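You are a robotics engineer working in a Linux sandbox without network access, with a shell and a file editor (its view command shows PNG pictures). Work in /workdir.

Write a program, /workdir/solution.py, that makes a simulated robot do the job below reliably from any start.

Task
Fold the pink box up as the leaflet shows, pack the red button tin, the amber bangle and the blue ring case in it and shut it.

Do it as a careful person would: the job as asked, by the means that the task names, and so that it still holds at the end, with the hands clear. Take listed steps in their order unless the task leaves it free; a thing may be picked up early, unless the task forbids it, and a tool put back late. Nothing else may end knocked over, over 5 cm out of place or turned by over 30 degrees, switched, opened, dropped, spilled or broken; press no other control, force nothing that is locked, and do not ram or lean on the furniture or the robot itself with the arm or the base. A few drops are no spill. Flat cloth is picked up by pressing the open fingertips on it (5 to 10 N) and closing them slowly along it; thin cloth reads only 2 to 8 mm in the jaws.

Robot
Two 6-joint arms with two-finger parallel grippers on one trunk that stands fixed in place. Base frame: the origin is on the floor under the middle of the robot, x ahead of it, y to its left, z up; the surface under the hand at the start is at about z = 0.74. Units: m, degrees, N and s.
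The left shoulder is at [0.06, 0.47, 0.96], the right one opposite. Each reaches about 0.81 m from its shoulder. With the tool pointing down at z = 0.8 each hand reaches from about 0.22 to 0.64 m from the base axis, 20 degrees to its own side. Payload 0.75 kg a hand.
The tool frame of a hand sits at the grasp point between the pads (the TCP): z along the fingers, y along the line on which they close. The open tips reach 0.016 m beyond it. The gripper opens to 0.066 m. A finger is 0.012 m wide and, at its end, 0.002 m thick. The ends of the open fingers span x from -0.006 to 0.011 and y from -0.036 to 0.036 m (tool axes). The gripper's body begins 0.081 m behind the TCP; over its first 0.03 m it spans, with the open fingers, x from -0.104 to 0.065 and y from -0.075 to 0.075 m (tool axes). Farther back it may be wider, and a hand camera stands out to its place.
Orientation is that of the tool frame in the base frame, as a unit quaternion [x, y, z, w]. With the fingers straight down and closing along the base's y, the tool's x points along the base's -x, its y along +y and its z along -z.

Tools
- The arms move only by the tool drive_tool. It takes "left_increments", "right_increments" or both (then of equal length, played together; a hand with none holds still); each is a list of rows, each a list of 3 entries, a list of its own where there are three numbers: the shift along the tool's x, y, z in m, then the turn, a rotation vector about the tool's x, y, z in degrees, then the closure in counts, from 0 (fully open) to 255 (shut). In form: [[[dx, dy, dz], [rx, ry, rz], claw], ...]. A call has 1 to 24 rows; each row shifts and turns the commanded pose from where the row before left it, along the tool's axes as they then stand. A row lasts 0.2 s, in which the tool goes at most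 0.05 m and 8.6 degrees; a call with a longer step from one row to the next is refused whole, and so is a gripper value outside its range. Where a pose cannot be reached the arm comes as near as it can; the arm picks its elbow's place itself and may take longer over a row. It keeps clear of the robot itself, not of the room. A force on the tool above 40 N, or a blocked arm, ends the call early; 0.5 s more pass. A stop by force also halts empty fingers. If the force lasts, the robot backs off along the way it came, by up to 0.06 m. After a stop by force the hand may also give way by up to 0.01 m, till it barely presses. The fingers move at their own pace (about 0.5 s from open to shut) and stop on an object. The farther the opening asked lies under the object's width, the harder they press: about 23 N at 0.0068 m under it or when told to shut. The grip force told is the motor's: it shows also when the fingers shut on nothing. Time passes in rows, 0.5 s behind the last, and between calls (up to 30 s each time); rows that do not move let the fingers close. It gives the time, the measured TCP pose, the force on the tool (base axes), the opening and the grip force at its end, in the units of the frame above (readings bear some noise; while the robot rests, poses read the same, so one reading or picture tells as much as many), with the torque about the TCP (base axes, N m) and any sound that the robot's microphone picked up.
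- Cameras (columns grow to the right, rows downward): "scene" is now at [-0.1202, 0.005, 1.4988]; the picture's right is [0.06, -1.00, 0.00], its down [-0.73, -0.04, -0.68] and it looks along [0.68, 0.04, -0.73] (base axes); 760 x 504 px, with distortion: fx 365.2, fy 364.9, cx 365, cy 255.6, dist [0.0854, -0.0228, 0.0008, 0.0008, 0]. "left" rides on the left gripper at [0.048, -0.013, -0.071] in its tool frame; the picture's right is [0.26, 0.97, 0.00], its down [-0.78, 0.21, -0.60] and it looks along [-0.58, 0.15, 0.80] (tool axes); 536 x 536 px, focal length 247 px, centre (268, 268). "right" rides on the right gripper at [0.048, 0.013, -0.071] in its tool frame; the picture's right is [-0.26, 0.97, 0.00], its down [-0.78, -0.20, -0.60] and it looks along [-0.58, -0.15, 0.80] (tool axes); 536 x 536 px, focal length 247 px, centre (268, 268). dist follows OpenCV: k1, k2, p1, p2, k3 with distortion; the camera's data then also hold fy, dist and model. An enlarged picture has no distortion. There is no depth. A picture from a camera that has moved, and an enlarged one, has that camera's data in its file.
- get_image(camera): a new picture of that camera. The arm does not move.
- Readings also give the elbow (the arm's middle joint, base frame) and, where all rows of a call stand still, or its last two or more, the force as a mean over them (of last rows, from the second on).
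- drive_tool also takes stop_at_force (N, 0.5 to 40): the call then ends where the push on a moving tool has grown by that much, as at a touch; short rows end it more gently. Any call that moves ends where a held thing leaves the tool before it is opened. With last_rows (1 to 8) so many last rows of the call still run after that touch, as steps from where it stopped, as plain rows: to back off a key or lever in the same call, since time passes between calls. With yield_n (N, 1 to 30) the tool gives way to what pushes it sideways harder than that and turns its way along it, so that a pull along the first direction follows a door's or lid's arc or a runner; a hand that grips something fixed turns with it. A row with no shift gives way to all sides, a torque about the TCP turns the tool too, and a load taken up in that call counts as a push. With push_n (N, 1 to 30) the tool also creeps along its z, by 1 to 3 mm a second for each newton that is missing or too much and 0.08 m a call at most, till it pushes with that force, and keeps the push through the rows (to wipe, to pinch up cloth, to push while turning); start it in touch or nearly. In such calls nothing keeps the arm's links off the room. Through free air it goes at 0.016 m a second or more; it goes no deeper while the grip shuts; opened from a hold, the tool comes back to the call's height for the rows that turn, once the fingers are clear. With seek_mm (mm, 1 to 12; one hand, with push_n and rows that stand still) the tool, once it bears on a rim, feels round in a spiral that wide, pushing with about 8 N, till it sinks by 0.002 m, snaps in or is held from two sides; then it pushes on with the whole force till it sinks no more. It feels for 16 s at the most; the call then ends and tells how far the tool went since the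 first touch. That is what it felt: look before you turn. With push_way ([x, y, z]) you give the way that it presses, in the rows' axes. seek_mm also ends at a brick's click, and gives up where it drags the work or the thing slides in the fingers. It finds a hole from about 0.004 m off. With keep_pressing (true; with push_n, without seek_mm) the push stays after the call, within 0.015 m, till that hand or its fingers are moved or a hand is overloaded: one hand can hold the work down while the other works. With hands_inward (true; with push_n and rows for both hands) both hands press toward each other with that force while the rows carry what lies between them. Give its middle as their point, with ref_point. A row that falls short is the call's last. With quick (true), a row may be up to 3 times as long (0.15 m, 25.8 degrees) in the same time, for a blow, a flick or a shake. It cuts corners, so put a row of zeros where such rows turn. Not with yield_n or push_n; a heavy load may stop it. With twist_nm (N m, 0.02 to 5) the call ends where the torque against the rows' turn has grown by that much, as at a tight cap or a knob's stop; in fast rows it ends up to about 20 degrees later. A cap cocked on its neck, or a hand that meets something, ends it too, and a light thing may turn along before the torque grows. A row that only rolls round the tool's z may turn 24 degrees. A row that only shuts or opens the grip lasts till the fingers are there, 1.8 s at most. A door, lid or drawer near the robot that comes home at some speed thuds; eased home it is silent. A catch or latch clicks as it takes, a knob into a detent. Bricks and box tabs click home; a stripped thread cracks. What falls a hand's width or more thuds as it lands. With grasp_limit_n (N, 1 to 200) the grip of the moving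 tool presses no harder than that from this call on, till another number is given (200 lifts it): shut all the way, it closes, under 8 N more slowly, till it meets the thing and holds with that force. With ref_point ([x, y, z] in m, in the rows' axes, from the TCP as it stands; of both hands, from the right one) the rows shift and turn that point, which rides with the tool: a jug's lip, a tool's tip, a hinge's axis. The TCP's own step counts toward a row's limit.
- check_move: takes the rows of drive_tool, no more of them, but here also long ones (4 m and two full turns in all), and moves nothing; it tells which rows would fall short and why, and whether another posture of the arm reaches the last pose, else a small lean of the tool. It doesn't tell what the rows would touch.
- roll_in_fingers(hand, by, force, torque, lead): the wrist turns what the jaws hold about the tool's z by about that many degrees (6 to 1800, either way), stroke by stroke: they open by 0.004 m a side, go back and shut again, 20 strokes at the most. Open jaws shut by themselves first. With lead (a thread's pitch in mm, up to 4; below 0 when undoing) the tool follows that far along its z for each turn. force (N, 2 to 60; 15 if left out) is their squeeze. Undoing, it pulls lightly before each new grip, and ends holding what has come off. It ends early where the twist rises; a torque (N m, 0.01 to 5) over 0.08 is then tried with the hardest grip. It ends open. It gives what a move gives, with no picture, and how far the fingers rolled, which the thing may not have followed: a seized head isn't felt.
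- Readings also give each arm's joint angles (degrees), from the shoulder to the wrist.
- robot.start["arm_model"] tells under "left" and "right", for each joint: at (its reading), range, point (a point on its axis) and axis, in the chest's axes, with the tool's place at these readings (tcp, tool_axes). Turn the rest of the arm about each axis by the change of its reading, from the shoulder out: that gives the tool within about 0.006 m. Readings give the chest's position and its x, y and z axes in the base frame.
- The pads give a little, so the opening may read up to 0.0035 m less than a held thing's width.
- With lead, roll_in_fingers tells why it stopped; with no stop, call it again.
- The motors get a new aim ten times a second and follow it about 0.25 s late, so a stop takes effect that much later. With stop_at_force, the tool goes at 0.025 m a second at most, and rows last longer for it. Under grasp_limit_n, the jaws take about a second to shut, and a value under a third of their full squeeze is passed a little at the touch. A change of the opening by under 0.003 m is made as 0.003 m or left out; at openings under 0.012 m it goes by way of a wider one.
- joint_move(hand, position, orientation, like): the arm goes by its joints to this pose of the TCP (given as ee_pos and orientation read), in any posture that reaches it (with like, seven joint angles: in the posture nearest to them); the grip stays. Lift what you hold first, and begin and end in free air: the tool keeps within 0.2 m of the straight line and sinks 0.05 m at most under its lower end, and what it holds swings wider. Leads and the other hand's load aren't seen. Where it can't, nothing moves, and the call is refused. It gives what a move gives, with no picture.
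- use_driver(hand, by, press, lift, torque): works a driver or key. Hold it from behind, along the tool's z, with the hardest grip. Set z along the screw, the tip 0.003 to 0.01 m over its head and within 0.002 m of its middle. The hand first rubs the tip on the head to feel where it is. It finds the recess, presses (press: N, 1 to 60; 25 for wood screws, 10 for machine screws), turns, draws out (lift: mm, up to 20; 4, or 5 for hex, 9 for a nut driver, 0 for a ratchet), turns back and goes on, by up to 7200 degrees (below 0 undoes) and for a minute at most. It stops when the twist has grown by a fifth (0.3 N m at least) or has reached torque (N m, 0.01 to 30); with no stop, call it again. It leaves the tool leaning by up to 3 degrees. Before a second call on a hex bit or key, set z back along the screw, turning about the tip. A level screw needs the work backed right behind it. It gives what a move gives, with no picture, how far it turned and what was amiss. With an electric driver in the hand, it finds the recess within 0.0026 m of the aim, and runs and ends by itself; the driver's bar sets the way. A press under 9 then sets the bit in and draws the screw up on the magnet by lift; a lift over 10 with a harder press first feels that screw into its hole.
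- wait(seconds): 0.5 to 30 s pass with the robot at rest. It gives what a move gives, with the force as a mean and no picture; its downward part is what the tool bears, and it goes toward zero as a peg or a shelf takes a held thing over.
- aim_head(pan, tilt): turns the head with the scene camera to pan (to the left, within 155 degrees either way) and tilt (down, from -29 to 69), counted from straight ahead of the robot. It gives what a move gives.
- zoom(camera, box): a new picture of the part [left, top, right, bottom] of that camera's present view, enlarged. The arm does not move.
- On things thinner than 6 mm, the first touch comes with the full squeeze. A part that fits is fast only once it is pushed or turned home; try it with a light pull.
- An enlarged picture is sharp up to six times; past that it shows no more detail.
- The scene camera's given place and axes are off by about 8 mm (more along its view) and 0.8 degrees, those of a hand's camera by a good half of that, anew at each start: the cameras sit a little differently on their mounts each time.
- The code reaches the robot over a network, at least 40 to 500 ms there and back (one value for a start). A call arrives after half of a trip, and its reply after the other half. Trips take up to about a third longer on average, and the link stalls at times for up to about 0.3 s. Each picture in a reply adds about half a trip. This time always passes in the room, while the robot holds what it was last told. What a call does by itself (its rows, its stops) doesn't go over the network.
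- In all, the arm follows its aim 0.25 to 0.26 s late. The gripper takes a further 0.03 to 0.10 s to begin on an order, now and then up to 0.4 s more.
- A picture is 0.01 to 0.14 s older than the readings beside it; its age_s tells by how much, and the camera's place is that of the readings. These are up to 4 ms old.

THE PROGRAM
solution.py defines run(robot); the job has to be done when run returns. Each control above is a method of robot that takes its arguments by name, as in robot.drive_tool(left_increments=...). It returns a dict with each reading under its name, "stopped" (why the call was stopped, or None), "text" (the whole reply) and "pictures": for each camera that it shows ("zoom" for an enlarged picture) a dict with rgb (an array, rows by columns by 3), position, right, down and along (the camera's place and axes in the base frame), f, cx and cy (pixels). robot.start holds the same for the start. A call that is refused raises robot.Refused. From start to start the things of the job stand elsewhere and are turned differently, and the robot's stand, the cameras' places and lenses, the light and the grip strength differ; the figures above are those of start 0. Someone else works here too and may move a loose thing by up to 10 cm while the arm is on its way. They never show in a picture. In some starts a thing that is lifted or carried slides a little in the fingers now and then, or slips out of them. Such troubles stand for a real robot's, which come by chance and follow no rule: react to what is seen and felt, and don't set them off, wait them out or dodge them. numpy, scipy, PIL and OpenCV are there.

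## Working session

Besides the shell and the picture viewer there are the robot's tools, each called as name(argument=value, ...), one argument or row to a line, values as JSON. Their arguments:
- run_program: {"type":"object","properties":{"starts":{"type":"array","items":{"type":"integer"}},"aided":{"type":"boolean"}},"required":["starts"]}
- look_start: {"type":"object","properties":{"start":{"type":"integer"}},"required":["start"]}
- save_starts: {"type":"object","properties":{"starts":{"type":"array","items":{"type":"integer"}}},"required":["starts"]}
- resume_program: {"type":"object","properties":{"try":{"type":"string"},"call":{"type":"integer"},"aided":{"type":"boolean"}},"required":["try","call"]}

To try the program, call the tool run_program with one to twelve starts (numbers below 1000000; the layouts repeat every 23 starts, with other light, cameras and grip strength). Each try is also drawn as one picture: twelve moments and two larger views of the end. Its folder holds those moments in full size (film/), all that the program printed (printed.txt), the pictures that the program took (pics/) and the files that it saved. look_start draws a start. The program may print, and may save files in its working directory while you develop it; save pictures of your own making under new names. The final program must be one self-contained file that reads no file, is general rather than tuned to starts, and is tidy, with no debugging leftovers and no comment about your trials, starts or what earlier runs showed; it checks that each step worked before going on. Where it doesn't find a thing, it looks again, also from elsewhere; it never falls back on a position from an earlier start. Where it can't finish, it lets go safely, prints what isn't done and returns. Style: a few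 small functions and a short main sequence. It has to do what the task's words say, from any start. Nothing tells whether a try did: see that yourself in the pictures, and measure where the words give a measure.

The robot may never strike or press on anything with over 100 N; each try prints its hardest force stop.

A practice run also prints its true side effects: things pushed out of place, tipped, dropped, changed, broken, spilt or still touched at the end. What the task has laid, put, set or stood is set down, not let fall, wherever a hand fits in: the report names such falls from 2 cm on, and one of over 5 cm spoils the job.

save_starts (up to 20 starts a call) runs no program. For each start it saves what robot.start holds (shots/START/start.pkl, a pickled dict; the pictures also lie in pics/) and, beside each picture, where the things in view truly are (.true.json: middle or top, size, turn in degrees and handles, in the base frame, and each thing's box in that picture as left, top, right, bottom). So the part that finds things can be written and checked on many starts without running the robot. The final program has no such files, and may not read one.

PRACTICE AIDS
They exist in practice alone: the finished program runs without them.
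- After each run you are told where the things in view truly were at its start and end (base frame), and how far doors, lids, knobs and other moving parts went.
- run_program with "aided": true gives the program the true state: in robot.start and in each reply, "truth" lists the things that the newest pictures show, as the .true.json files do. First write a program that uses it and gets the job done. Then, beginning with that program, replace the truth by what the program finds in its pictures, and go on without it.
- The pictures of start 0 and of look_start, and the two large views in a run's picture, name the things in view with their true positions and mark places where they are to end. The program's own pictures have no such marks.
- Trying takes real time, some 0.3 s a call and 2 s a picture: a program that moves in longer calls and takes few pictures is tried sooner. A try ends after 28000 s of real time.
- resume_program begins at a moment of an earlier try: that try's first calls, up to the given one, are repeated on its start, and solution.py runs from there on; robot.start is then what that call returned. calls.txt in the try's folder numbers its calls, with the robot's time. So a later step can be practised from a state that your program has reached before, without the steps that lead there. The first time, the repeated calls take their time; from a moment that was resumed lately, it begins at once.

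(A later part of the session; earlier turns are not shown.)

```bash
cd /workdir && cat src/a_geometry.py src/d_rig.py
```

```text
"""Fold the pink mailer box, pack the three things in it and shut it."""
from typing import NamedTuple

import cv2
import numpy as np
from scipy.optimize import least_squares
from scipy.spatial import cKDTree
from scipy.spatial.transform import Rotation

# ---------------------------------------------------------------- geometry
# A pose is a pair (position, rotation matrix).

X, Y, Z = np.eye(3)
TABLE = 0.74
HANDS = ("left", "right")
OTHER = {"left": "right", "right": "left"}


def unit(v):
    v = np.asarray(v, float)
    return v / np.linalg.norm(v)


def expm(w):
    return cv2.Rodrigues(np.array(w, float))[0]


def logm(R):
    return Rotation.from_matrix(R).as_rotvec()


def rot(axis, degrees):
    return expm(unit(axis) * np.radians(degrees))


def comp(A, B):
    return A[0] + A[1] @ B[0], A[1] @ B[1]


def inv(A):
    return -A[1].T @ A[0], A[1].T


def put(A, points):
    return np.asarray(points, float) @ A[1].T + A[0]


def nudge(A, x):
    """The pose shifted and turned by x along its own axes."""
    return comp(A, (x[:3], expm(x[3:6])))


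def change(A, B):
    p, R = comp(inv(A), B)
    return np.r_[p, logm(R)]


def frame(z, y):
    z = unit(z)
    y = unit(np.asarray(y, float) - z * np.dot(y, z))
    return np.column_stack([np.cross(y, z), y, z])


def aim(lean, toward, closing):
    """Tool axes: leaning `lean` degrees, tips toward the azimuth `toward`; upright, y lies at the azimuth `closing`."""
    return rot(rot(Z, toward) @ -Y, lean) @ frame(-Z, rot(Z, closing) @ X)


def mm(*values):
    return np.array(values, float) / 1000


# ---------------------------------------------------------------- the arms

UPPER, FORE, WRIST = 0.3058, 0.3, 0.1998
LOW = np.array([-175, -104, 2, -125, 10, -175])
HIGH = np.array([175, 70, 178, 125, 126, 175])
STIFFNESS = np.array([63, 270, 220, 25, 45, 10])
SAG = np.array([0, 2.15, 1.85, 2.6, 0, 0])
TOOL_AXES = np.array([[0, 0, 1.0], [0, 1, 0], [-1, 0, 0]])
OPEN = 0.066


def shoulder(hand):
    return np.array([0.06, 0.47 if hand == "left" else -0.47, 0.96])


def chain(hand, q):
    """The joints' axes, a point on each, and the tool's pose."""
    s = 1 if hand == "right" else -1
    links = (shoulder(hand), 0 * X, 0.0595 * X + 0.3 * Z, FORE * X, 0 * X, 0 * X)
    p, R, axes, points = np.zeros(3), np.eye(3), [], []
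    for axis, link, angle in zip((s * Z, Y, Y, s * X, Y, s * X), links, q - np.array([0, 0, 90, 0, 0, 0])):
        p = p + R @ link
        axes.append(R @ axis)
        points.append(p)
        R = R @ expm(axis * np.radians(angle))
    return np.array(axes), np.array(points), (p + WRIST * R[:, 0], R @ TOOL_AXES)


def joints_for(hand, pose, like=None):
    """Elbow-up joint angles for a pose (nearest to `like`), and the reach that is left."""
    s = 1 if hand == "right" else -1
    w = pose[0] - WRIST * pose[1][:, 2] - shoulder(hand)
    heading, out, far = np.arctan2(w[1], w[0]), np.hypot(w[0], w[1]), np.linalg.norm(w)
    up = np.arctan2(w[2], out) + np.arccos(min(1, (UPPER**2 + far**2 - FORE**2) / (2 * UPPER * far)))
    fore = np.arctan2(w[2] - UPPER * np.sin(up), out - UPPER * np.cos(up))
    M = (expm(Z * heading) @ expm(-Y * fore)).T @ pose[1] @ TOOL_AXES.T
    q2 = 78.78 - np.degrees(up)
    options = []
    for k in (1, -1):
        wrist = np.degrees([s * np.arctan2(k * M[1, 0], -k * M[2, 0]), k * np.arccos(np.clip(M[0, 0], -1, 1)),
                            s * np.arctan2(k * M[0, 1], k * M[0, 2])])
        q = np.r_[s * np.degrees(heading), q2, 90 - np.degrees(fore) - q2, wrist]
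        options.append(q if like is None else like + (q - like + 180) % 360 - 180)
    q = options[0] if like is None else min(options, key=lambda q: np.abs(q - like).sum())
    return q, UPPER + FORE - far


def comfort(hand, poses):
    """How far the arm stays from the ends of its joints' ranges and of its reach along these poses, in degrees or mm."""
    q, spare = joints_for(hand, poses[0])[0], []
    for pose in poses:
        q, reach = joints_for(hand, pose, q)
        spare.append(min((q - LOW).min(), (HIGH - q).min(), 1000 * reach - 5))
    return min(spare)


def pad(side, opening=OPEN):
    """The end of one finger's gripping face, in the tool's frame."""
    return np.array([0.003, side * opening / 2, 0.016])


TIP = pad(0)


def finger(side, opening=OPEN, length=0.03):
    """The corners of a finger's wedge, from its end back."""
    return np.array([(x, side * y, 0.016 - b) for b in (0, length)
                     for x in (-0.0018 - 0.343 * b, 0.008 + 0.209 * b)
                     for y in (opening / 2 + 0.091 * b, opening / 2 + 0.0021 + 0.413 * b)])


def lowest(axes, opening=OPEN):
    """The lowest corner of the fingers' ends, in the tool's frame, when the tool has these axes."""
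    corners = np.vstack([finger(side, opening)[:4] for side in (1, -1)])
    heights = corners @ axes[2]
    return corners[heights < heights.min() + 1e-4].mean(0)


# ---------------------------------------------------------------- the blank
# Box frame: origin under the middle of the floor, y toward the front wall, x toward the far side.


def blank():
    """Each panel's parent, a point on its crease, its way out from there and its outline."""
    def strip(half):
        return half + [(-x, y) for x, y in half[::-1]]

    panels = {
        "floor": (None, (0, 0), (0, 0), strip([(86.3, -75.7), (86.3, 75.4)])),
        "front": ("floor", (0, 75.4), (0, 1), strip([(86.3, 75.4), (86.3, 127.9)])),
        "top": ("front", (0, 127.9), (0, 1), strip([(83.5, 127.9), (83.5, 133.8)])),
        "inner": ("top", (0, 133.8), (0, 1), strip([(83.3, 133.8), (80.4, 183.3), (65.6, 183.3), (62.2, 185.8),
                                                    (32.4, 185.8), (29.1, 183.3)])),
        "back": ("floor", (0, -75.7), (0, -1), strip([(86.3, -128.3), (86.3, -75.7)])),
        "lid": ("back", (0, -128.3), (0, -1), strip([(82.3, -270.5), (82.3, -128.3)])),
        "flap": ("lid", (0, -270.5), (0, -1), strip([(65.7, -314.3), (77.3, -270.5)])),
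    }
    wall = [(86.3, -72.7), (138.2, -72.7), (138.2, 72.7), (86.3, 72.7)]
    ear = [(88.8, 72.7), (136.3, 72.7), (136.3, 111.4), (126.3, 131.3), (88.8, 131.3)]
    wing = [(82.3, -264.2), (126.6, -246.7), (126.6, -182.7), (118.3, -166), (109.2, -151.7), (100.2, -141.7),
            (91.1, -135.5), (82.3, -133.7)]
    for s, side in ((1, "far"), (-1, "near")):
        panels[side] = ("floor", (s * 86.3, 0), (s, 0), [(s * x, y) for x, y in wall][::s])
        panels[side + " wing"] = ("lid", (s * 82.3, 0), (s, 0), [(s * x, y) for x, y in wing][::s])
        for e, end in ((1, " front ear"), (-1, " back ear")):
            panels[side + end] = (side, (0, e * 72.7), (0, e), [(s * x, e * y) for x, y in ear][::s * e])
    return {name: (parent, mm(*at, 0), np.array([*out, 0.0]), np.array([mm(*p, 0) for p in outline]))
            for name, (parent, at, out, outline) in panels.items()}


PANELS = blank()
CREASES = list(PANELS)[1:]


def panel_poses(angles):
    poses = {"floor": (0.001 * Z, np.eye(3))}
    for name in CREASES:
        parent, at, out, _ = PANELS[name]
        R = expm(np.array([out[1], -out[0], 0]) * np.radians(angles.get(name, 0)))
        poses[name] = comp(poses[parent], (at - R @ at, R))
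    return poses


def rim(outline, gap=0.003):
    """Points along an outline, and its direction at each."""
    points, ways = [], []
    for a, b in zip(outline, np.roll(outline, -1, 0)):
        n = int(np.linalg.norm(b - a) / gap)
        points += [a + (b - a) * (i + 0.5) / n for i in range(n)]
        ways += [unit(b - a)] * n
    return np.array(points), np.array(ways)


RIMS = {name: rim(panel[3]) for name, panel in PANELS.items()}


def cut_edge(name):
    """The points of a panel's rim that lie on no crease."""
    creases = [PANELS[other][1:3] for other in CREASES if name in (other, PANELS[other][0])]
    points = RIMS[name][0]
    return points[np.all([abs((points - at) @ out) > 1e-4 for at, out in creases], 0)]


CUTS = {name: cut_edge(name) for name in CREASES}


def card_points(angles):
    """Points along all the panels' rims, in the box frame."""
    return np.vstack([put(pose, RIMS[name][0]) for name, pose in panel_poses(angles).items()])


def hidden(eye, points, poses):
    """Which points lie behind a panel, seen from the eye."""
    behind = np.zeros(len(points), bool)
    for name, pose in poses.items():
        e, p, outline = put(inv(pose), eye), put(inv(pose), points), PANELS[name][3][:, :2]
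        t = e[2] / (e[2] - p[:, 2:] + 1e-12)
        hit = e[:2] + t * (p[:, :2] - e[:2])
        behind |= ((t > 0) & (t < 0.996) & (hit > outline.min(0)) & (hit < outline.max(0))).all(1)
    return behind


def standing(place):
    """The pose of something that stands on the table at (x, y, yaw)."""
    return np.array([place[0], place[1], TABLE]), expm(Z * place[2])


# ---------------------------------------------------------------- the things to pack


class Thing(NamedTuple):
    name: str
    hues: tuple
    corners: np.ndarray
    square: bool
    width: float  # between the jaws
    wide: float  # the opening that goes over it
    grip: np.ndarray  # where the fingertips go
    slot: np.ndarray  # its place in the box


def prism(radius, height, sides):
    return np.array([rot(Z, (i + 0.5) * 360 / sides) @ mm(radius, 0, z) for i in range(sides) for z in (0, height)])


THINGS = (Thing("amber bangle", (13, 38), prism(29, 18, 24), False, 0.004, 0.03, mm(0, 27, 6), mm(0, -32, 0)),
          Thing("red button tin", (-4, 12), prism(26, 19, 24), False, 0.052, OPEN, mm(0, 0, 6), mm(-43, 17, 0)),
          Thing("blue ring case", (208, 242), prism(31, 24, 4), True, 0.045, OPEN, mm(0, 0, 7), mm(43, 20, 0)))
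# ---------------------------------------------------------------- driving the robot


class Trouble(Exception):
    """A step did not work."""


def read_pose(readings, hand):
    return np.array(readings[hand + "_ee_pos"], float), Rotation.from_quat(readings[hand + "_orientation"]).as_matrix()


def between(A, B, t):
    return A[0] + t * (B[0] - A[0]), A[1] @ expm(t * logm(A[1].T @ B[1]))


def rows_through(way):
    """The way, a list of poses with their openings, cut into steps that a row may take."""
    rows = way[:1]
    for (last, _), (pose, opening) in zip(way, way[1:]):
        d = change(last, pose)
        n = int(np.ceil(max(np.linalg.norm(d[:3]) / 0.049, np.degrees(np.linalg.norm(d[3:])) / 8.5, 1e-9)))
        rows += [(between(last, pose, i / n), opening) for i in range(1, n + 1)]
    for i in range(len(rows) - 2, 0, -1):
        if abs(rows[i][1] - rows[i + 1][1]) < 0.0033:  # the gripper makes no smaller steps
            rows[i] = rows[i][0], rows[i + 1][1]
    return rows


def row(last, pose, opening):
    d = change(last, pose)
    return [d[:3].tolist(), np.degrees(d[3:]).tolist(), int(round(255 * (1 - np.clip(opening / OPEN, 0, 1))))]


class Arm:
    """What one arm was last asked for: a true pose, a push and the tool's point that gives it."""

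    def __init__(self, pose):
        self.pose, self.push, self.point, self.command = pose, np.zeros(3), TIP, pose
        self.q, self.drag, self.trim, self.opening = None, np.zeros(6), np.zeros(6), OPEN
        self.lost = False


class Rig:
    """The robot, driven in true poses of the base frame."""

    def __init__(self, robot):
        self.robot, self.readings, self.belief, self.clicks = robot, dict(robot.start), Belief(), 0
        self.scene = Picture(robot.start["pictures"]["scene"])
        self.arms = {hand: Arm(read_pose(self.readings, hand)) for hand in HANDS}
        for hand, arm in self.arms.items():
            picture = Picture(robot.start["pictures"][hand])
            self.belief.mount[hand] = find_mount(picture, comp(inv(arm.pose), picture.pose))
            self.anchor(hand)

    def call(self, control, **arguments):
        reply = getattr(self.robot, control)(**arguments)
        self.readings.update(reply)
        self.clicks += str(reply.get("heard")).count("click")
        return reply

    def joints(self, hand):
        told = np.delete(np.array(self.readings[hand + "_joint angles"], float), 2)
        return joints_for(hand, read_pose(self.readings, hand), told)[0]

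    def tool(self, hand):
        return self.belief.tool(hand, self.joints(hand))

    def force(self, hand):
        return np.array(self.readings[hand + "_force"], float)

    def opening(self, hand):
        return self.readings[hand + "_opening"]

    def restart(self, hand, command):
        arm = self.arms[hand]
        arm.command, arm.pose, arm.q = command, self.tool(hand), self.joints(hand)
        arm.push, arm.drag, arm.trim, arm.lost = np.zeros(3), np.zeros(6), np.zeros(6), False

    def anchor(self, hand):
        """Send the arm to where it is, so that its commanded pose is known."""
        p, R = read_pose(self.readings, hand)
        self.call("joint_move", hand=hand, position=p.tolist(), orientation=Rotation.from_matrix(R).as_quat().tolist())
        self.restart(hand, (p, R))

    def command(self, hand, pose, push, point):
        """The pose to command so that the tool comes to a true pose and its point pushes with that force."""
        arm = self.arms[hand]
        q = self.belief.joints(hand, pose, arm.q)
        axes, points, tool = chain(hand, q)
        levers = np.cross(axes, put(tool, point) - points)
        q = q + np.degrees(levers @ push / STIFFNESS)
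        arm.drag = np.clip(arm.drag + (q - arm.q) / 0.08, -1, 1)
        arm.trim = arm.trim * np.exp(-abs(q - arm.q) / 10)
        arm.q, arm.pose, arm.push, arm.point = q, pose, push, point
        load = np.clip(1 + push[2] / 20, 0.3, 1)
        friction = np.array([0.1, -1.6 * levers[1, 2] * load, 0.42 * load, 0.15, 0.18, 0.18])
        return chain(hand, q + arm.drag * friction + SAG * levers[:, 2] + arm.trim)[2]

    def plan(self, hand, poses, push=(0, 0, 0), point=TIP, step=0.025, turn=7.0, openings=None):
        """The commands through these poses; `push` is one force to end with, or one for each pose."""
        arm, way = self.arms[hand], []
        for i, (pose, force) in enumerate(zip(poses, np.broadcast_to(np.array(push, float), (len(poses), 3)))):
            pose = pose[0] + max(TABLE - 0.004 - put(pose, TIP)[2], 0) * Z, pose[1]
            start, before, d = arm.pose, arm.push, change(arm.pose, pose)
            width, wider = arm.opening, 0 if openings is None else openings[i] - arm.opening
            n = int(np.ceil(max(np.linalg.norm(d[:3]) / step, np.degrees(np.linalg.norm(d[3:])) / turn,
                                np.linalg.norm(force - before) / 4, abs(wider) / 0.0036, 1e-9)))
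            way += [(self.command(hand, between(start, pose, t), before + t * (force - before), point),
                     width + (t - 1 / n) * wider) for t in np.arange(1, n + 1) / n]
            arm.opening += wider
        return way

    def drive(self, ways, rest=1, **options):
        """Play each hand's commands and rest for some rows; tells whether a held thing stayed in the fingers."""
        ways = {hand: [(self.arms[hand].command, None)] + way for hand, way in ways.items()}
        ways = {hand: rows_through(way + [(way[-1][0], self.arms[hand].opening)] * rest) for hand, way in ways.items()}
        count = max(map(len, ways.values()))
        for hand, way in ways.items():
            way += [(way[-1][0], self.arms[hand].opening)] * (count - len(way))
        for i in range(0, count - 1, 24):
            rows = {hand + "_increments": [row(last, *now) for (last, _), now in zip(way[i:i + 24], way[i + 1:])]
                    for hand, way in ways.items()}
            reply = self.call("drive_tool", **options, **rows)
            if reply["stopped"]:
                for hand in HANDS:
                    self.restart(hand, read_pose(reply, hand))
                    self.arms[hand].lost = True
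                if "left the tool" in reply["stopped"]:
                    return False
                raise Trouble("an arm met something")
            for hand in ways:
                self.arms[hand].lost |= hand + " hand out of reach" in reply["text"]
        for hand, way in ways.items():
            self.arms[hand].command = way[-1][0]
        return True

    def move(self, hand, poses, opening=None, push=(0, 0, 0), point=TIP, step=0.025, turn=7.0, openings=None,
             **options):
        if opening is not None:
            self.arms[hand].opening = opening
        return self.drive({hand: self.plan(hand, poses, push, point, step, turn, openings)}, **options)

    def grip(self, hand, opening, **options):
        return self.move(hand, [], opening, **options)

    def shift(self, hand, by, opening=None, **options):
        p, R = self.arms[hand].pose
        return self.move(hand, [(p + by, R)], opening, **options)

    def travel(self, hand, pose, opening=None, height=0.11):
        """Rise, swing over by the joints and come down to a pose."""
        def raised(pose):
            return pose[0] + max(0, TABLE + height - put(pose, TIP)[2]) * Z, pose[1]

        arm = self.arms[hand]
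        if arm.lost:
            self.move(hand, [raised(arm.pose)])
            self.anchor(hand)
        start, end = raised(arm.pose), raised(pose)
        a, b = joints_for(hand, start, arm.q)[0], joints_for(hand, end)[0]
        way = [chain(hand, a + t * (b - a))[2] for t in np.linspace(0, 1, int(abs(b - a).max() / 7) + 2)]
        way = [(between(start, end, t)[0], R) for t, (_, R) in zip(np.linspace(0, 1, len(way)), way)]
        return self.move(hand, way + [pose], opening, step=0.04, turn=8.0, rest=2)

    def park(self, hand):
        pose = np.array([0.27, 0.36 if hand == "left" else -0.44, 1.0]), aim(0, 0, 90)
        if np.linalg.norm(change(self.arms[hand].pose, pose)) > 0.001:
            self.travel(hand, pose, OPEN)

    def withdraw(self):
        """Let go of everything and take both hands away."""
        for hand, arm in self.arms.items():
            if arm.pose[0][2] < TABLE + 0.2:
                self.move(hand, [self.tool(hand)], min(self.opening(hand) + 0.012, OPEN), grasp_limit_n=200, rest=3)
                self.shift(hand, -0.07 * arm.pose[1][:, 2])
        for hand in HANDS:
            self.park(hand)

    def settle(self, hand, poses, within=0.0008, point=TIP, **options):
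        """Go through poses in free air and take out what the soft joints leave at the last."""
        arm = self.arms[hand]
        self.move(hand, poses, rest=2, **options)
        for _ in range(3):
            if np.linalg.norm(put(arm.pose, point) - put(self.tool(hand), point)) < within:
                break
            arm.trim, arm.q = arm.trim + np.clip(0.7 * (arm.q - self.joints(hand)), -0.5, 0.5), self.joints(hand)
            self.move(hand, [arm.pose])

    def at(self, point, axes, of=TIP):
        """The tool pose that puts its point `of` on a point of the box frame, with axes given in that frame."""
        return comp(self.belief.box(), (np.asarray(point, float) - axes @ of, axes))

    def where(self, hand, point=TIP):
        """A point of the tool in the box frame."""
        return put(comp(inv(self.belief.box()), self.tool(hand)), point)

    def say(self, *a, **k):
        pass

    def picture(self, camera):
        return Picture(self.call("get_image", camera=camera)["pictures"][camera])

    def close_up(self, points):
        """An enlarged scene picture that holds these points."""
        p = self.scene.project(self.belief.camera("scene", self.scene), np.asarray(points))
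        size = np.array(self.scene.light.shape[::-1], float)
        half = size * np.clip((np.ptp(p, axis=0) / size).max() * 1.15, 1 / 6, 0.99) / 2
        middle = np.clip((p.min(0) + p.max(0)) / 2, half, size - half)
        return Picture(self.call("zoom", camera="scene", box=[*(middle - half), *(middle + half)])["pictures"]["zoom"])

    def wide_view(self):
        return self.close_up(PLAN[::25, ::25].reshape(-1, 3))

    def look(self, hand):
        """Update the belief from a hand camera's picture of the box."""
        return self.belief.update(hand, self.picture(hand), self.joints(hand), (50, 40, 30, 20, 12, 8, 5, 3, 3))

    def measure(self, folds):
        """Fit the box, and the folds given with their ranges, to a scene picture; tells whether it matches."""
        belief = self.belief
        swept = np.vstack([card_points({**belief.angles, **{name: ends[i] for name, ends in folds.items()}}) for i in (0, 1)])
        picture = self.close_up(put(belief.box(), swept))
        belief.doubt_box(0.01)
        for step, doubt in ((4, 6), (2, 2)):
            for name, (low, high) in folds.items():
                choices = np.arange(low, high + 1, step)
                belief.expect(name, find_fold(picture, belief.view("scene", picture), belief.angles, name, choices), doubt)
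            agree = belief.update("scene", picture, reaches=(40, 30, 20, 12, 8, 5, 3, 3))
        seen, stray = card_match(picture, belief.view("scene", picture), belief.angles)
        self.say(f"measured {agree} {seen:.2f} {stray:.3f}", picture=picture)
        return agree >= 60 and seen > 0.5 and stray < 0.04

    def search(self):
        picture = self.wide_view()
        for _ in range(2):
            self.belief.x[Belief.BOX] = find_card(picture, self.belief.camera("scene", picture), self.belief.angles,
                                                  self.belief.place[:2])

    def survey(self, folds=None):
        """With both hands out of the way, see where the box is and how some of its folds stand."""
        for hand in HANDS:
            self.park(hand)
        for _ in range(3):
            if self.measure(folds or {}):
                return self.belief.angles
            self.search()
        raise Trouble("the box is not to be seen as it should be")

    def repeat(self, action, worked, failure, tries=3):
        """Do something until a check shows that it has worked."""
        for _ in range(tries):
            try:
                action()
            except Trouble as trouble:
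                self.say(f"TROUBLE {trouble}")
                self.withdraw()
            if worked():
                return
        raise Trouble(failure)
```

```bash
cd /workdir && cat src/c_belief.py src/f_front.py src/g_lid.py src/i_main.py dev/debug.py; cat dev/mk.sh dev/last.sh dev/m.sh
```

```text
# ---------------------------------------------------------------- what the robot believes


class Belief:
    """A Kalman filter over the arms' and cameras' errors, the box's pose and its fold angles."""

    JOINTS = {"left": slice(0, 6), "right": slice(6, 12)}
    SHIFT = {"left": slice(12, 15), "right": slice(15, 18)}
    CAMERA = {"left": slice(18, 24), "right": slice(24, 30), "scene": slice(30, 36)}
    BOX, FOLDS = slice(36, 39), slice(39, 39 + len(CREASES))

    def __init__(self):
        arm, mount = np.radians([1, 1, 1.3, 3.5, 1.5, 3.5]), mm(0.7, 0.7, 0.7, 5, 5, 5)
        self.P = np.diag(np.r_[arm, arm, [0.001] * 6, mount, mount, mm(6, 6, 12, 14, 14, 14),
                               0.04, 0.04, 0.1, [0.002] * len(CREASES)] ** 2)
        self.x = np.zeros(len(self.P))
        self.mount = {}

    def box(self, x=None):
        return standing((self.x if x is None else x)[self.BOX])

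    @property
    def angles(self):
        return dict(zip(CREASES, np.degrees(self.x[self.FOLDS])))

    def expect(self, name, degrees, doubt):
        """Start afresh on a fold angle."""
        i = self.FOLDS.start + CREASES.index(name)
        self.P[i], self.P[:, i] = 0, 0
        self.x[i], self.P[i, i] = np.radians(degrees), np.radians(doubt) ** 2

    @property
    def place(self):
        return self.x[self.BOX].copy()

    def trust_scene(self):
        """From now on take the scene camera's pose as known."""
        self.P[self.CAMERA["scene"]], self.P[:, self.CAMERA["scene"]] = 0, 0

    def doubt_box(self, metres):
        self.P[self.BOX, self.BOX] += np.diag(np.array([metres, metres, 6 * metres]) ** 2)

    def tool(self, hand, q, x=None):
        """Where the tool is when its joints read so."""
        x = self.x if x is None else x
        p, R = chain(hand, q + np.degrees(x[self.JOINTS[hand]]))[2]
        return p + x[self.SHIFT[hand]], R

    def joints(self, hand, pose, like):
        """What the joints read when the tool is truly at a pose."""
        q = joints_for(hand, (pose[0] - self.x[self.SHIFT[hand]], pose[1]), like)[0]
        return q - np.degrees(self.x[self.JOINTS[hand]])

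    def camera(self, name, picture, q=None, x=None):
        """The true pose of the camera that took a picture."""
        x = self.x if x is None else x
        pose = picture.pose if name == "scene" else comp(self.tool(name, q, x), self.mount[name])
        return nudge(pose, x[self.CAMERA[name]])

    def view(self, name, picture, q=None, x=None):
        """The same in the box frame."""
        return comp(inv(self.box(x)), self.camera(name, picture, q, x))

    def update(self, name, picture, q=None, reaches=(30, 20, 12, 8, 5, 3, 3), least=40):
        """Take in a picture of the box; tells how many edge points agree with the result."""
        now, steps = self.view(name, picture, q), np.eye(len(self.x))
        G = np.stack([change(now, self.view(name, picture, q, self.x + 1e-4 * d)) / 1e-4 for d in steps], 1)
        G = np.vstack([G, steps[self.FOLDS]])
        slack = mm(0.5, 0.5, 0.5, 1, 1, 1) if name == "scene" else mm(0.8, 0.8, 0.8, 4, 4, 4)
        before = G @ self.P @ G.T + np.diag(np.r_[slack, [0.003] * len(CREASES)] ** 2)
        y, after, agree = fit_card(picture, now, self.angles, before, reaches)
        if agree >= least:
            gain = self.P @ G.T @ np.linalg.inv(before)
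            self.x = self.x + gain @ y
            self.P = self.P - gain @ (before - after) @ gain.T
        return agree




# ---------------------------------------------------------------- the front wall


class Fork:
    """The left hand astride the front wall, closing along the box's length.

    A step is the place of one fingertip (y, z), the hand's lean out over the front and its opening, in mm and degrees.
    """

    def __init__(self, g, across=0):
        self.g, self.across = g, across

    def pose(self, side, y, z, lean, opening):
        return self.g.at(mm(self.across, y, z), rot(X, -lean) @ frame(-Z, Y), pad(side, opening / 1000))

    def come(self, side, *steps):
        self.g.travel("left", self.pose(side, *steps[0]), steps[0][3] / 1000, height=0.13)
        self.g.settle("left", [self.pose(side, *step) for step in steps[1:]], within=0.0015)

    def go(self, side, *steps, press=0, rest=2, **options):
        self.g.move("left", [self.pose(side, *step) for step in steps], openings=[step[3] / 1000 for step in steps],
                    push=-press * Z, point=pad(side, steps[-1][3] / 1000), step=0.008, turn=3, rest=rest, **options)
        self.g.say("fork", "left", pad(side, self.g.opening("left")))

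    def lift(self, *angles):
        """Carry the front's free edge on the outer finger, from one angle of the wall to another."""
        steps = []
        for angle in np.linspace(*angles, 9):
            lean = np.clip(88 - angle, 4, 40)
            a, b = np.radians([angle, lean + 5])
            steps.append((76 + 108 * np.cos(a) - 18 * np.sin(b), max(108 * np.sin(a) - 18 * np.cos(b), 2), lean, 40))
        self.go(1, *steps)


def start_front(g):
    """Tip the box by its far wall to get a finger under the front, and bend that up far enough to stay off the table."""
    carry(g, "far", np.array([0.32, -0.115, 0]))
    held, fork = g.arms["right"].pose, Fork(g, 55)
    g.move("right", [(held[0] + 0.024 * Z, held[1])], step=0.006, rest=2)
    g.say("tipped", "right")
    fork.come(1, (215, 25, 40, 40), (200, 4, 40, 40))
    fork.go(1, (174, 3, 40, 40))
    g.move("right", [held], push=-7 * Z, step=0.006)
    fork.lift(6, 42)
    g.call("wait", seconds=5)
    fork.lift(42, 14)
    fork.go(1, (205, 14, 40, 40), (215, 60, 40, 40))
    g.move("right", [held], rest=0)
    leave_edge(g, "right", 0.034)


def crease_top(g):
    """Stand the front up, then press it flat with the inner finger while the outer one folds its top up."""
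    fork = Fork(g)
    fork.come(1, (215, 40, 40, 40), (200, 6, 40, 40))
    fork.lift(10, 86)
    g.call("wait", seconds=5)
    fork.go(-1, (68, 80, 2, 44), (96, 55, 0, 44))
    fork.go(-1, (101, 32, 0, 42), (110, 20, 0, 40))
    fork.go(-1, (115, 10, 0, 36), (116, 2, 0, 34), press=8)
    fork.go(-1, (116, 2, 0, 20), press=12)
    fork.go(-1, (116, 2, -16, 13), press=12, grasp_limit_n=14)
    g.call("wait", seconds=8)
    fork.go(-1, (116, 2, -4, 50), press=6, grasp_limit_n=200)
    fork.go(-1, (108, 25, 0, 56), (100, 60, 0, 66), (100, 100, 0, 66))


def roll_front(g):
    """The inner finger brings the front up by its bent top, then rolls the inner wall down while the outer one backs it."""
    fork = Fork(g)
    fork.come(-1, (180, 75, 46, 42), (152, 40, 46, 42))
    fork.go(-1, (140, 38, 46, 42), (126, 48, 46, 42), (112, 57, 46, 42), (95, 64, 46, 42))
    fork.go(-1, (76, 67, 46, 42))
    fork.go(-1, (60, 66, 46, 42))
    fork.go(1, (78, 34, 46, 42))
    fork.go(1, (77, 30, 40, 42), press=2)
    fork.go(1, (77, 28, 34, 42), press=4)
    fork.go(1, (77, 26, 28, 40), press=5, grasp_limit_n=20)
    fork.go(1, (77, 24, 22, 36), press=5)
    fork.go(1, (77, 22, 12, 26), press=4)
    fork.go(1, (77, 22, 2, 16), press=4)
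    fork.go(1, (77, 19, 4, 10))
    for lean, press in ((3, 6), (0, 12), (-2, 18), (-4, 24), (-4, 30), (-5, 34), (-6, 38)):
        fork.go(1, (77, 19, lean, 0), press=press, rest=3, grasp_limit_n=200)
        if g.clicks >= 2:
            break
    g.move("left", [g.tool("left")])
    leave_edge(g, "left", 0.03)


def fold_front(g):
    """Fold the front wall up and roll its inner half over the ears until both tabs click."""
    def backed(action):
        hold(g, "right", mm(0, -46, 2), aim(35, 90, 90), 15)
        action(g)
        let_go(g, "right")

    def locked():
        if g.clicks >= 2:
            for name, angle in (("front", 89.5), ("top", 82), ("inner", 97.5), ("far", 90), ("near", 90)):
                g.belief.expect(name, angle, 0.5)
            return g.survey({ear: (80, 100) for ear in CREASES if ear.endswith("back ear")})
        g.survey(folds)

    folds = {"front": (0, 90), "top": (0, 90), "inner": (0, 90)}
    g.repeat(lambda: start_front(g), lambda: g.survey({"front": (0, 60)})["front"] > 7, "the front does not come up")
    g.mark("started")
    g.repeat(lambda: backed(crease_top), lambda: g.survey({"front": (0, 90), "top": (0, 90)})["top"] > 30,
             "the front's top does not bend")
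    g.mark("creased")
    g.clicks = 0
    g.repeat(lambda: backed(roll_front), locked, "the front's tabs do not click home")
# ---------------------------------------------------------------- the lid


def on_lid(back, lid, out):
    """The point on the outside of the lid that lies `out` mm from its crease, at these fold angles."""
    return put(panel_poses({"back": back, "lid": lid})["lid"], mm(0, -128.3 - out, -1))


def on_flap(back, lid, flap, depth=-1):
    """The point of the flap that lies 30 mm from its crease."""
    return put(panel_poses({"back": back, "lid": lid, "flap": flap})["flap"], mm(0, -300.5, depth))


def raise_lid(g, top=58):
    """Lift the lid by its flap, so that it stays off the table."""
    def pose(back):
        taut = rot(X, -back) @ mm(0, -min(back / 3, 3), 0)
        return g.at(on_flap(back, 0, flap, 0) + taut, rot(X, 90 - flap - 0.9 * back) @ aim(0, 0, 90))

    flap, start = g.belief.angles["flap"], g.belief.angles["back"]
    take_edge(g, "right", pose(start))
    g.move("right", [pose(back) for back in np.linspace(start, top, 9)], step=0.015, rest=2)
    g.say("raised", "right")
    g.call("wait", seconds=5)
    g.move("right", [pose(back) for back in np.linspace(top, 25, 4)], step=0.015, rest=0)
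    leave_edge(g, "right")


def pusher(g, point, lean):
    return g.at(point, aim(lean, 90, 90), pad(0) + 0.002 * Y)


def push_lid(g, *steps):
    """Take the right hand's shut fingers through points of the box frame, each with its lean."""
    g.move("right", [pusher(g, *step) for step in steps], step=0.012, turn=3, rest=2)
    g.say("lid", "right")
    if np.linalg.norm(g.force("right")) > 13:
        raise Trouble("the lid jams")


def swing_lid(g):
    """Get under the lid and push it up and over until its wings are in the box."""
    g.travel("right", pusher(g, mm(0, -310, 14), 42), 0, height=0.2)
    push_lid(g, (mm(0, -260, 14), 42), (mm(0, -225, 34), 47), (mm(0, -185, 75), 54), (on_lid(62, 0, 106), 55),
             (on_lid(76, 0, 96), 52), (on_lid(84, 4, 70), 48), (on_lid(90, 10, 50), 46))
    for lid, out in ((25, 54), (38, 62), (48, 72), (57, 84)):
        push_lid(g, (on_lid(90, lid, out), 55 - lid / 4))
    g.belief.expect("back", 90, 1)
    g.belief.expect("lid", 56, 3)


def tuck_flap(g):
    """The left fingertip bends the flap in and takes it behind the front wall while the lid comes down."""
    def tucker(lid, flap):
        return g.at(on_flap(90, lid, flap), aim(46, -90, 0))

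    g.move("left", [g.tool("left")], rest=0)
    g.move("left", [g.at(mm(0, 110, 80), aim(46, -90, 0)), g.at(mm(0, 115, 135), aim(46, -90, 0))])
    g.measure({"lid": (40, 76)})
    push_lid(g, (on_lid(90, 60, 84), 40))
    g.move("left", [tucker(58, flap) for flap in (35, 50, 70, 90, 106)], step=0.008, rest=2)
    g.belief.expect("flap", 104, 8)
    g.say("tucked", "left")
    g.measure({"lid": (40, 76)})
    g.move("left", [tucker(60, 112)], step=0.008, rest=2)
    g.say("tucked", "left")
    lids = (64, 68, 71, 74, 77)
    g.drive({"left": g.plan("left", [tucker(lid, 112) for lid in lids]),
             "right": g.plan("right", [pusher(g, on_lid(90, lid, 84), 40) for lid in lids])}, rest=2)
    g.say("both", "left")
    g.shift("left", mm(0, 50, 25))
    push_lid(g, (on_lid(90, 83, 84), 36))
    push_lid(g, (on_lid(90, 91.5, 84), 32))
    g.call("wait", seconds=8)
    let_go(g, "right", 0.16)
    for name, angle in (("back", 88), ("lid", 92), ("flap", 87)):
        g.belief.expect(name, angle, 1)


def shut_box(g):
    def close():
        bring(g, 0.36, -0.04)
        hold(g, "left", mm(0, 70.5, 54.5), aim(46, -90, 0), 16)
        if g.belief.angles["back"] < 20:
            raise_lid(g)
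        swing_lid(g)
        tuck_flap(g)

    def shut():
        angles = g.survey({"lid": (0, 100), "back": (0, 92)})
        return angles["back"] + angles["lid"] > 174

    g.repeat(close, shut, "the lid does not stay shut")
# ---------------------------------------------------------------- the job


def learn_hands(g):
    """Look at the flat blank with each hand from several sides, to learn how far the arms are off their readings."""
    x, y, _ = g.belief.place
    for hand, s in (("right", -1), ("left", 1)):
        middle = np.array([np.clip(x, 0.35, 0.4), s * max(s * y, -0.05), TABLE])
        for point, axes in ((mm(-60, 60 * s, 110), aim(15, -90 * s, 90)), (mm(-50, 40 * s, 90), aim(35, -110 * s, 90 - 50 * s)),
                            (mm(20, 50 * s, 80), aim(25, -20 * s, 90 - 90 * s))):
            g.move(hand, [(middle + point - axes @ TIP, axes)], rest=3)
            g.say(f"looked {g.look(hand)}")
        g.park(hand)


def find_blank(g):
    for hand in HANDS:
        g.park(hand)
    g.call("aim_head", pan=0, tilt=54)
    g.scene = g.picture("scene")
    g.search()
    g.survey()
    learn_hands(g)


def place_blank(g):
    g.survey()
    bring(g, 0.34, -0.15)
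    learn_hands(g)
    g.belief.trust_scene()


STEPS = (("finding the blank", find_blank), ("making room", clear_table), ("placing the blank", place_blank),
         ("the side walls", fold_side_walls), ("the ears", fold_all_ears), ("the front wall", fold_front),
         ("the wings and the flap", fold_wings_and_flap), ("packing", pack_things), ("shutting the lid", shut_box))
import pickle, traceback, time
np.set_printoptions(precision=4, suppress=True, linewidth=170)
LOG = open('log.txt', 'w')
def log(*a): print(*a, file=LOG); LOG.flush()
NAMES={'front wall':'front','wall top':'top','inner wall':'inner','back wall':'back','lid':'lid','lid flap':'flap','left side':'far','right side':'near','left front ear':'far front ear','left back ear':'far back ear','right front ear':'near front ear','right back ear':'near back ear','left lid wing':'far wing','right lid wing':'near wing'}
def short(k): return k if ' ' not in k else k[0]+''.join(w[0] for w in k.split()[1:]).upper()
def overlay(pic,camera,ang):
    im=pic.data['rgb'][...,::-1].copy()
    for k,T in panel_poses(ang).items(): cv2.polylines(im,[np.round(np.clip(pic.project(camera,put(T,PANELS[k][3])),-4000,4000)*8).astype(np.int32)],True,(0,255,0),1,cv2.LINE_AA,3)
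    return im
class Dev(Rig):
    def __init__(s,robot):
        s.T={}; s.last={}; s.n=0; s.k=0
        if robot.start['time_s']>0:
            st=pickle.load(open('/workdir/dev/state.pkl','rb')); s.__dict__.update(st); s.belief=Belief(); s.belief.__dict__.update(st['belief']); s.scene=Picture(st['scene']); s.arms={h:Arm(None) for h in HANDS}; [s.arms[h].__dict__.update(st['arms'][h]) for h in HANDS]; s.robot=robot; s.readings.update(robot.start)
        else: super().__init__(robot)
        s.note(robot.start)
    def note(s,r):
        for t in r.get('truth',[]): s.T[t['name'].replace('pink box ','')]=t
    def call(s,c,**a):
        r=super().call(c,**a); s.n+=1; s.note(r)
        if r.get('stopped'): log('   STOP',s.n,r['stopped'][:110])
        for l in r['text'].split('\n'):
            if any(w in l for w in('sound','heard','click','thud','short','out of reach')): log('   TEXT',s.n,l[:150])
        return r
    def mark(s,name):
        st={k:v for k,v in s.__dict__.items() if k not in('robot','say')}; st['belief']=dict(s.belief.__dict__); st['arms']={h:dict(a.__dict__) for h,a in s.arms.items()}; st['scene']=s.scene.data; st['readings']={k:v for k,v in s.readings.items() if k!='pictures'}
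        pickle.dump(st,open(f'state_{s.n}.pkl','wb')); log('== mark',name,'call',s.n,'t',s.readings['time_s'])
    def true_angles(s): return {NAMES[k]:t['now'] for k,t in s.T.items() if k in NAMES}
    def measure(s,folds):
        s.folds=folds; s.before=dict(s.belief.__dict__,x=s.belief.x.copy(),P=s.belief.P.copy()); return super().measure(folds)
    def say(s,tag,h=None,F=TIP,picture=None,thing=None,place=None):
        b=s.T.get('pink box'); B=s.belief.box(); o=f'{s.n} {tag:7s}'
        if h:
            T=comp(inv(B),s.tool(h)); o+=f" {h[0]} {(put(T,F)*1000).round(1)} F{(B[1].T@s.force(h)).round(0)} op{s.opening(h)*1000:.0f}/{s.readings[h+'_gripper_force']:.0f}"
        if picture:
            o+=' '+' '.join(f"<{short(k)} {s.belief.angles[k]:.0f}/{s.true_angles().get(k,-99):.0f}>" for k in s.folds)+f" at{(s.belief.place*[1000,1000,57.3]).round().astype(int)}"
            cv2.imwrite(f'fit_{s.n}.jpg',overlay(picture,s.belief.view('scene',picture),s.belief.angles))
            pickle.dump((dict(picture.data,rgb=cv2.imencode('.png',picture.data['rgb'])[1]),s.before,s.folds,s.true_angles()),open(f'fit_{s.n}.pkl','wb'))
        if thing:
            t=s.T.get(thing.name); o+=' none' if place is None else f" {(place*[1000,1000,57.3,1000]).round().astype(int)}"+(f" err{((place[:2]-t['centre'][:2])*1000).round()} {(np.degrees(place[2])-t['yaw']+45)%90-45:.0f} tilt{t['tilt']}" if t else '')
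        o+=' '+' '.join(f'{short(k)}={v:.0f}' if abs(v)>9 else f'{short(k)}={v}' for k,v in s.true_angles().items() if abs(v)>2.5 and abs(v-s.last.get(k,0))>1.5); s.last=s.true_angles()
        if b: o+=f" box{((np.array(b['centre'])-B[0])*1000).round().astype(int)}{(b['yaw']-np.degrees(s.belief.x[38]))%360-180:.0f} {b['tilt'] or ''}"
        log(o)
    def snap(s,P=None,r=0.1):
        P=put(s.belief.box(),np.zeros(3) if P is None else P); return s.close_up([P-r*Y,P+r*Y])
def steps(g,a=0,b=9):
    for i in range(a,b):
        STEPS[i][1](g); g.mark(f'after {i} {STEPS[i][0]}')
def run(robot):
    g=Dev(robot)
    try: main(g)
    except Exception: log(traceback.format_exc()[-700:])
    g.mark('end')
#!/bin/bash
cat /workdir/src/[a-y]_*.py /workdir/dev/debug.py - > /workdir/solution.py
#!/bin/bash
cd /workdir; d=$(ls -d runs/* | tail -1); cat $d/log.txt; ls $d/pics 2>/dev/null | grep png | grep -v 000_ | sed "s/.png//" | tr "\n" " "
#!/bin/bash
# m.sh cols width [ids]: montage of the last run's pictures
cd /workdir; d=$(ls -d runs/* | tail -1); c=$1; w=$2; shift 2
if [ $# = 0 ]; then f=$(ls $d/pics/*.png | grep -v /000_); else f=$(for i in "$@"; do ls $d/pics/${i}_*.png; done); fi
python3 dev/mont.py $c $w $f
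```

```bash
cd /workdir && ls runs | tail -12; ls runs/063_start0 | head -40; cut -c1-220 runs/063_start0/log.txt | awk '$1>=70' | head -120
```

```text
054_start5
055_start5
056_start5
057_start5
058_start5
059_start5
060_start5
061_start5
062_start5
063_start0
063_start6
063_start9
calls.txt
film
film.png
fit_118.jpg
fit_118.pkl
fit_126.jpg
fit_126.pkl
fit_140.jpg
fit_140.pkl
fit_154.jpg
fit_154.pkl
fit_174.jpg
fit_174.pkl
fit_176.jpg
fit_176.pkl
fit_178.jpg
fit_178.pkl
fit_53.jpg
fit_53.pkl
fit_61.jpg
fit_61.pkl
fit_8.jpg
fit_8.pkl
fit_97.jpg
fit_97.pkl
log.txt
pics
printed.txt
solution.py
state_179.pkl
state_22.pkl
state_52.pkl
state_75.pkl
== mark after 0 finding the blank call 22 t 46.1
== mark after 1 making room call 52 t 95.6
70 looked 150  box[ 3 -2  1]-1 
72 looked 343  box[ 3 -2  1]-1 
74 looked 323  box[ 3 -2  1]-1 
== mark after 2 placing the blank call 75 t 154.0
84  b-2.8 x-2 r [138.7 -20.8  -1. ] F[-2.  1. 25.] op62/7  box[ 3 -2  1]-1 
85  b4.0 x0 r [138.4 -21.3   6. ] F[ 1.  1. 19.] op61/6 far=7.8 box[ 3 -2  1]-1 
86  b11.0 x5 r [137.  -21.8  13.3] F[ 5.  3. 17.] op61/7 far=16 box[ 3 -2  1]-1 
87  b18.0 x6 r [134.1 -22.2  20. ] F[ 7.  4. 20.] op60/6 far=24 box[ 3 -2  1]-1 
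88  b25.0 x6 r [130.5 -22.7  26.1] F[ 5.  4. 22.] op60/7 far=32 box[ 2 -2  1]-1 
89  b32.0 x4 r [125.9 -23.1  32.1] F[ 5.  2. 25.] op58/7 far=40 box[ 2 -2  1]-1 
90  b39.0 x8 r [120.4 -24.7  36.5] F[ 7.  3. 18.] op56/7 far=46 box[ 1 -1  1]-2 
91  b46.0 x2 r [115.8 -25.2  40.1] F[ 6.  1. 29.] op55/7 far=53 box[ 1 -1  1]-2 
92 held     box[0 0 1]-2 
97 measured 356 0.94 0.000 <far 27/28> at[ 337 -158   -1] far=28 box[ 3 -2  1]-0 
104  b-0.7 x-0 r [131.  -21.6   1.3] F[-2. -1. 18.] op60/6  box[ 3 -2  1]-0 
105  b4.0 x2 r [129.7 -21.7   5.9] F[ 0.  1. 19.] op59/7 far=34 box[ 3 -2  1]-0 
106  b11.0 x5 r [126.6 -22.7  12.6] F[ 4.  3. 19.] op57/7 far=44 box[ 3 -2  1]-0 
107  b18.0 x6 r [122.2 -23.3  18.3] F[ 7.  3. 20.] op55/7 far=54 box[ 3 -2  1]-0 
108  b25.0 x6 r [107.7 -24.3  18.5] F[ 1. -0. 22.] op41/0 far=79 box[ 3 -2  1]-0 
109 wiped x6 r [ 98.4 -25.4  17.7] F[ 4.  2. 23.] op32/0 far=94 box[ 3 -2  1]-0 
110 wiped x3 r [ 85.9 -25.9  13.7] F[ 2.  0. 25.] op20/0 far=114 box[ 3 -2  1]-0 
111 wiped x1 r [ 78.1 -26.8   9.2] F[ 7.  2. 25.] op10/0 far=133 box[ 3 -2  1]-0 
112 wiped x4 r [ 76.6 -27.1   8.4] F[ 7.  2. 18.] op9/0 far=136 box[ 1 -2  1]-0 
113 held     box[ 1 -2  1]-0 
118 measured 340 0.91 0.000 <far 80/80> at[ 331 -161   -1] far=80 box[ 3 -2  1]-1 
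126 measured 474 0.99 0.000  at[ 395 -149   -1]  box[ 3 -2  1]-0 
135  b-3.5 x-3 r [-143.9  -22.3   -1.3] F[-3.  0. 26.] op54/2  box[ 2 -2  1]-0 
136  b4.0 x4 r [-135.6  -24.8    4.1] F[ 4.  1. 14.] op42/2  box[-2 -3  1]-0 
136 held     box[-2 -3  1]-0 
140 measured 476 0.99 0.000 <near 0/0> at[ 390 -151    0]  box[ 3 -2  1]-1 
149  b-3.3 x1 r [-144.8  -22.6   -1.4] F[ 1.  5. 26.] op59/7  box[-1 -2  1]0 
150  b4.0 x5 r [-137.8  -26.1    4.8] F[ 2.  1. 17.] op49/1  box[-5 -4  1]0 
150 held     box[-5 -4  1]0 
154 measured 476 0.99 0.000 <near 1/1> at[ 382 -154    0]  box[ 3 -2  1]-0 
162  b-2.9 x-1 r [-144.7  -21.    -1.5] F[-3. -2. 21.] op60/6  box[-1 -1  1]-0 
163  b4.0 x4 r [-142.4  -21.7    5.4] F[ 2.  2. 16.] op56/8 near=8.1 box[-2 -1  1]-0 
164  b11.0 x4 r [-141.2  -21.5   11.4] F[-2.  0. 22.] op55/7 near=15 box[-3 -1  1]-0 
165  b18.0 x1 r [-139.2  -21.2   17.9] F[-1.  1. 25.] op55/7 near=22 box[-3 -1  1]-0 
166  b25.0 x-0 r [-136.4  -20.8   24. ] F[-3. -1. 24.] op54/7 near=29 box[-3 -1  1]-0 
167  b32.0 x-4 r [-133.2  -20.5   29.3] F[-6. -3. 26.] op54/7 near=36 box[-2 -1  1]-0 
168  b39.0 x-4 r [-129.3  -20.2   34.7] F[-5. -2. 24.] op54/7 near=43 box[-2 -1  1]1 
169  b46.0 x-4 r [-124.3  -20.    39.7] F[-6. -2. 27.] op53/6 near=51 box[-2 -1  1]1 
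170 held     box[-2  0  1]1 
174 measured 0 0.00 0.000 <near 110/26> at[ 382 -154    0] near=26 back=-25 nW=-2.8 box[ -89 -359  317]-80 65
176 measured 103 0.66 0.219 <near 46/26> at[ 339 -694   97]  box[-47 181 317]-177 65
178 measured 105 0.60 0.234 <near 45/26> at[ 443 -689  -85]  box[-151  176  317]5 65
    g.repeat(stroke, lambda: g.survey({name: (0, 110)})[name] >= least, f"the {name} panel does not stay up", tries=7)
    ~~~~~~~~^^^^^^^^^^^^^^^^^^^^^^^^^^^^^^^^^^^^^^^^^^^^^^^^^^^^^^^^^^^^^^^^^^^^^^^^^^^^^^^^^^^^^^^^^^^^^^^^^^^^^^^^^^
  File "solution.py", line 819, in repeat
    if worked():
       ~~~~~~^^
  File "solution.py", line 1014, in <lambda>
    g.repeat(stroke, lambda: g.survey({name: (0, 110)})[name] >= least, f"the {name} panel does not stay up", tries=7)
                             ~~~~~~~~^^^^^^^^^^^^^^^^^^
  File "solution.py", line 809, in survey
    raise Trouble("the box is not to be seen as it should be")
<run_path>.Trouble: the box is not to be seen as it should be
== mark end call 179 t 374.5
```

```bash
cd /workdir && cut -c1-200 runs/063_start6/log.txt | awk '$1>=110 && $1<=170' | head -60; echo; cut -c1-200 runs/063_start9/log.txt | awk '$1>=125 && $1<=170' | head -60; sed -n 168,176p runs/063_start0/calls.txt | cut -c1-250
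```

```text
118 measured 465 0.99 0.000  at[ 394 -149    0]  box[ 2 -3  1]-1 
127  b-3.3 x-4 r [-143.7  -24.3   -1.4] F[-3.  2. 29.] op54/3  box[ 1 -3  1]-1 
128  b4.0 x4 r [-136.   -27.4    3.7] F[ 4.  2. 12.] op41/2  box[-4 -5  1]-1 
128 held     box[-4 -5  1]-1 
132 measured 464 0.99 0.000 <near 0/0> at[ 389 -151    0]  box[ 2 -3  1]-1 
141  b-2.9 x-3 r [-144.1  -22.2   -1.1] F[-3.  0. 25.] op54/4  box[-1 -3  1]-1 
142  b4.0 x3 r [-140.9  -22.9    4.1] F[ 2.  1. 14.] op50/8 near=5.0 box[-2 -2  1]-1 
143  b11.0 x5 r [-130.9  -25.5    8.2] F[ 2.  0. 19.] op39/0  box[-3 -3  1]-1 
143 held     box[-3 -3  1]-1 
147 measured 461 0.99 0.000 <near 0/0> at[ 383 -151    0]  box[ 3 -3  1]-1 
156  b-2.9 x1 r [-144.7  -21.5   -1. ] F[-1.  1. 24.] op58/4  box[ 0 -3  1]-1 
157  b4.0 x5 r [-141.2  -23.4    4.8] F[ 1.  2. 16.] op52/6 near=6.5 box[-1 -3  1]0 
158  b11.0 x4 r [-140.4  -23.6   10.5] F[-1.  0. 23.] op52/6 near=13 box[-2 -3  1]0 
159  b18.0 x2 r [-138.5  -23.5   16.1] F[-4. -2. 26.] op52/6 near=19 box[-1 -3  1]0 
160  b25.0 x-1 r [-135.8  -24.    21.3] F[-5. -3. 25.] op51/10 near=26 box[-1 -3  1]0 
161  b32.0 x-3 r [-133.   -24.1   26.9] F[-5. -2. 25.] op51/9 near=33 box[-1 -3  1]0 
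162  b39.0 x-4 r [-129.   -24.4   32. ] F[-6. -4. 28.] op51/8 near=40 box[-1 -3  1]0 
163  b46.0 x-4 r [-124.9  -24.2   36.4] F[-6. -3. 27.] op51/6 near=46 box[-1 -2  1]0 
164 held     box[-1 -2  1]0 

125 measured 290 0.95 0.000 <far 87/87> at[ 341 -156    0] far=87 fFE=-10 fBE=-9 box[1 1 1]1 
133 measured 433 0.99 0.000  at[ 390 -150    0]  box[1 2 1]0 
140  b-5.6 x5 r [-142.1  -21.4   -3.8] F[ 3.  4. 21.] op64/7  box[1 1 1]0 
141  b4.0 x6 r [-133.8  -24.3    6.1] F[ 4.  2. 21.] op52/2  box[-3  0  1]0 
141 held     box[-3  0  1]0 
145 measured 433 0.99 0.000 <near -0/0> at[ 386 -152    0]  box[1 1 1]-0 
152  b-5.5 x5 r [-138.2  -23.1   -3.6] F[ 5.  5. 22.] op61/7  box[0 1 1]-0 
153  b4.0 x2 r [-138.3  -23.7    6.6] F[ 0.  1. 25.] op60/7 near=11 box[-1  0  1]1 
154  b11.0 x4 r [-137.   -24.1   13.7] F[ 1.  0. 21.] op60/6 near=19 box[-1  0  1]1 
155  b18.0 x3 r [-134.9  -23.8   19.8] F[-2.  1. 22.] op59/7 near=26 box[-1  0  1]1 
156  b25.0 x-1 r [-131.5  -23.5   26.2] F[-5. -1. 28.] op58/7 near=34 box[-1  0  1]1 
157  b32.0 x-4 r [-127.4  -23.3   32.1] F[-5. -3. 25.] op57/7 near=42 box[-1  0  1]1 
158  b39.0 x-4 r [-122.8  -23.3   37.5] F[-5. -3. 25.] op56/7 near=50 box[-1  0  1]1 
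159  b46.0 x-4 r [-117.3  -23.2   41.8] F[-6. -2. 27.] op55/7 near=57 box[-1  1  1]1 
160 held     box[0 1 1]1 
164 measured 0 0.00 0.000 <near 98/30> at[ 386 -152    0] near=30 back=-118 nW=11 lid=114 box[ -91 -360  314]-87 61
166 measured 25 0.73 0.436 <near 28/30> at[ 472 -692  -75]  box[-178  180  314]-12 60
168 measured 91 0.70 0.489 <near 17/30> at[ 509 -710  -88]  box[-215  198  313]1 60
168 357.0 s drive_tool
169 358.9 s drive_tool
170 365.6 s wait
171 367.4 s drive_tool
172 369.0 s drive_tool
173 374.5 s drive_tool
174 374.7 s zoom
175 375.5 s zoom
176 377.2 s zoom
```

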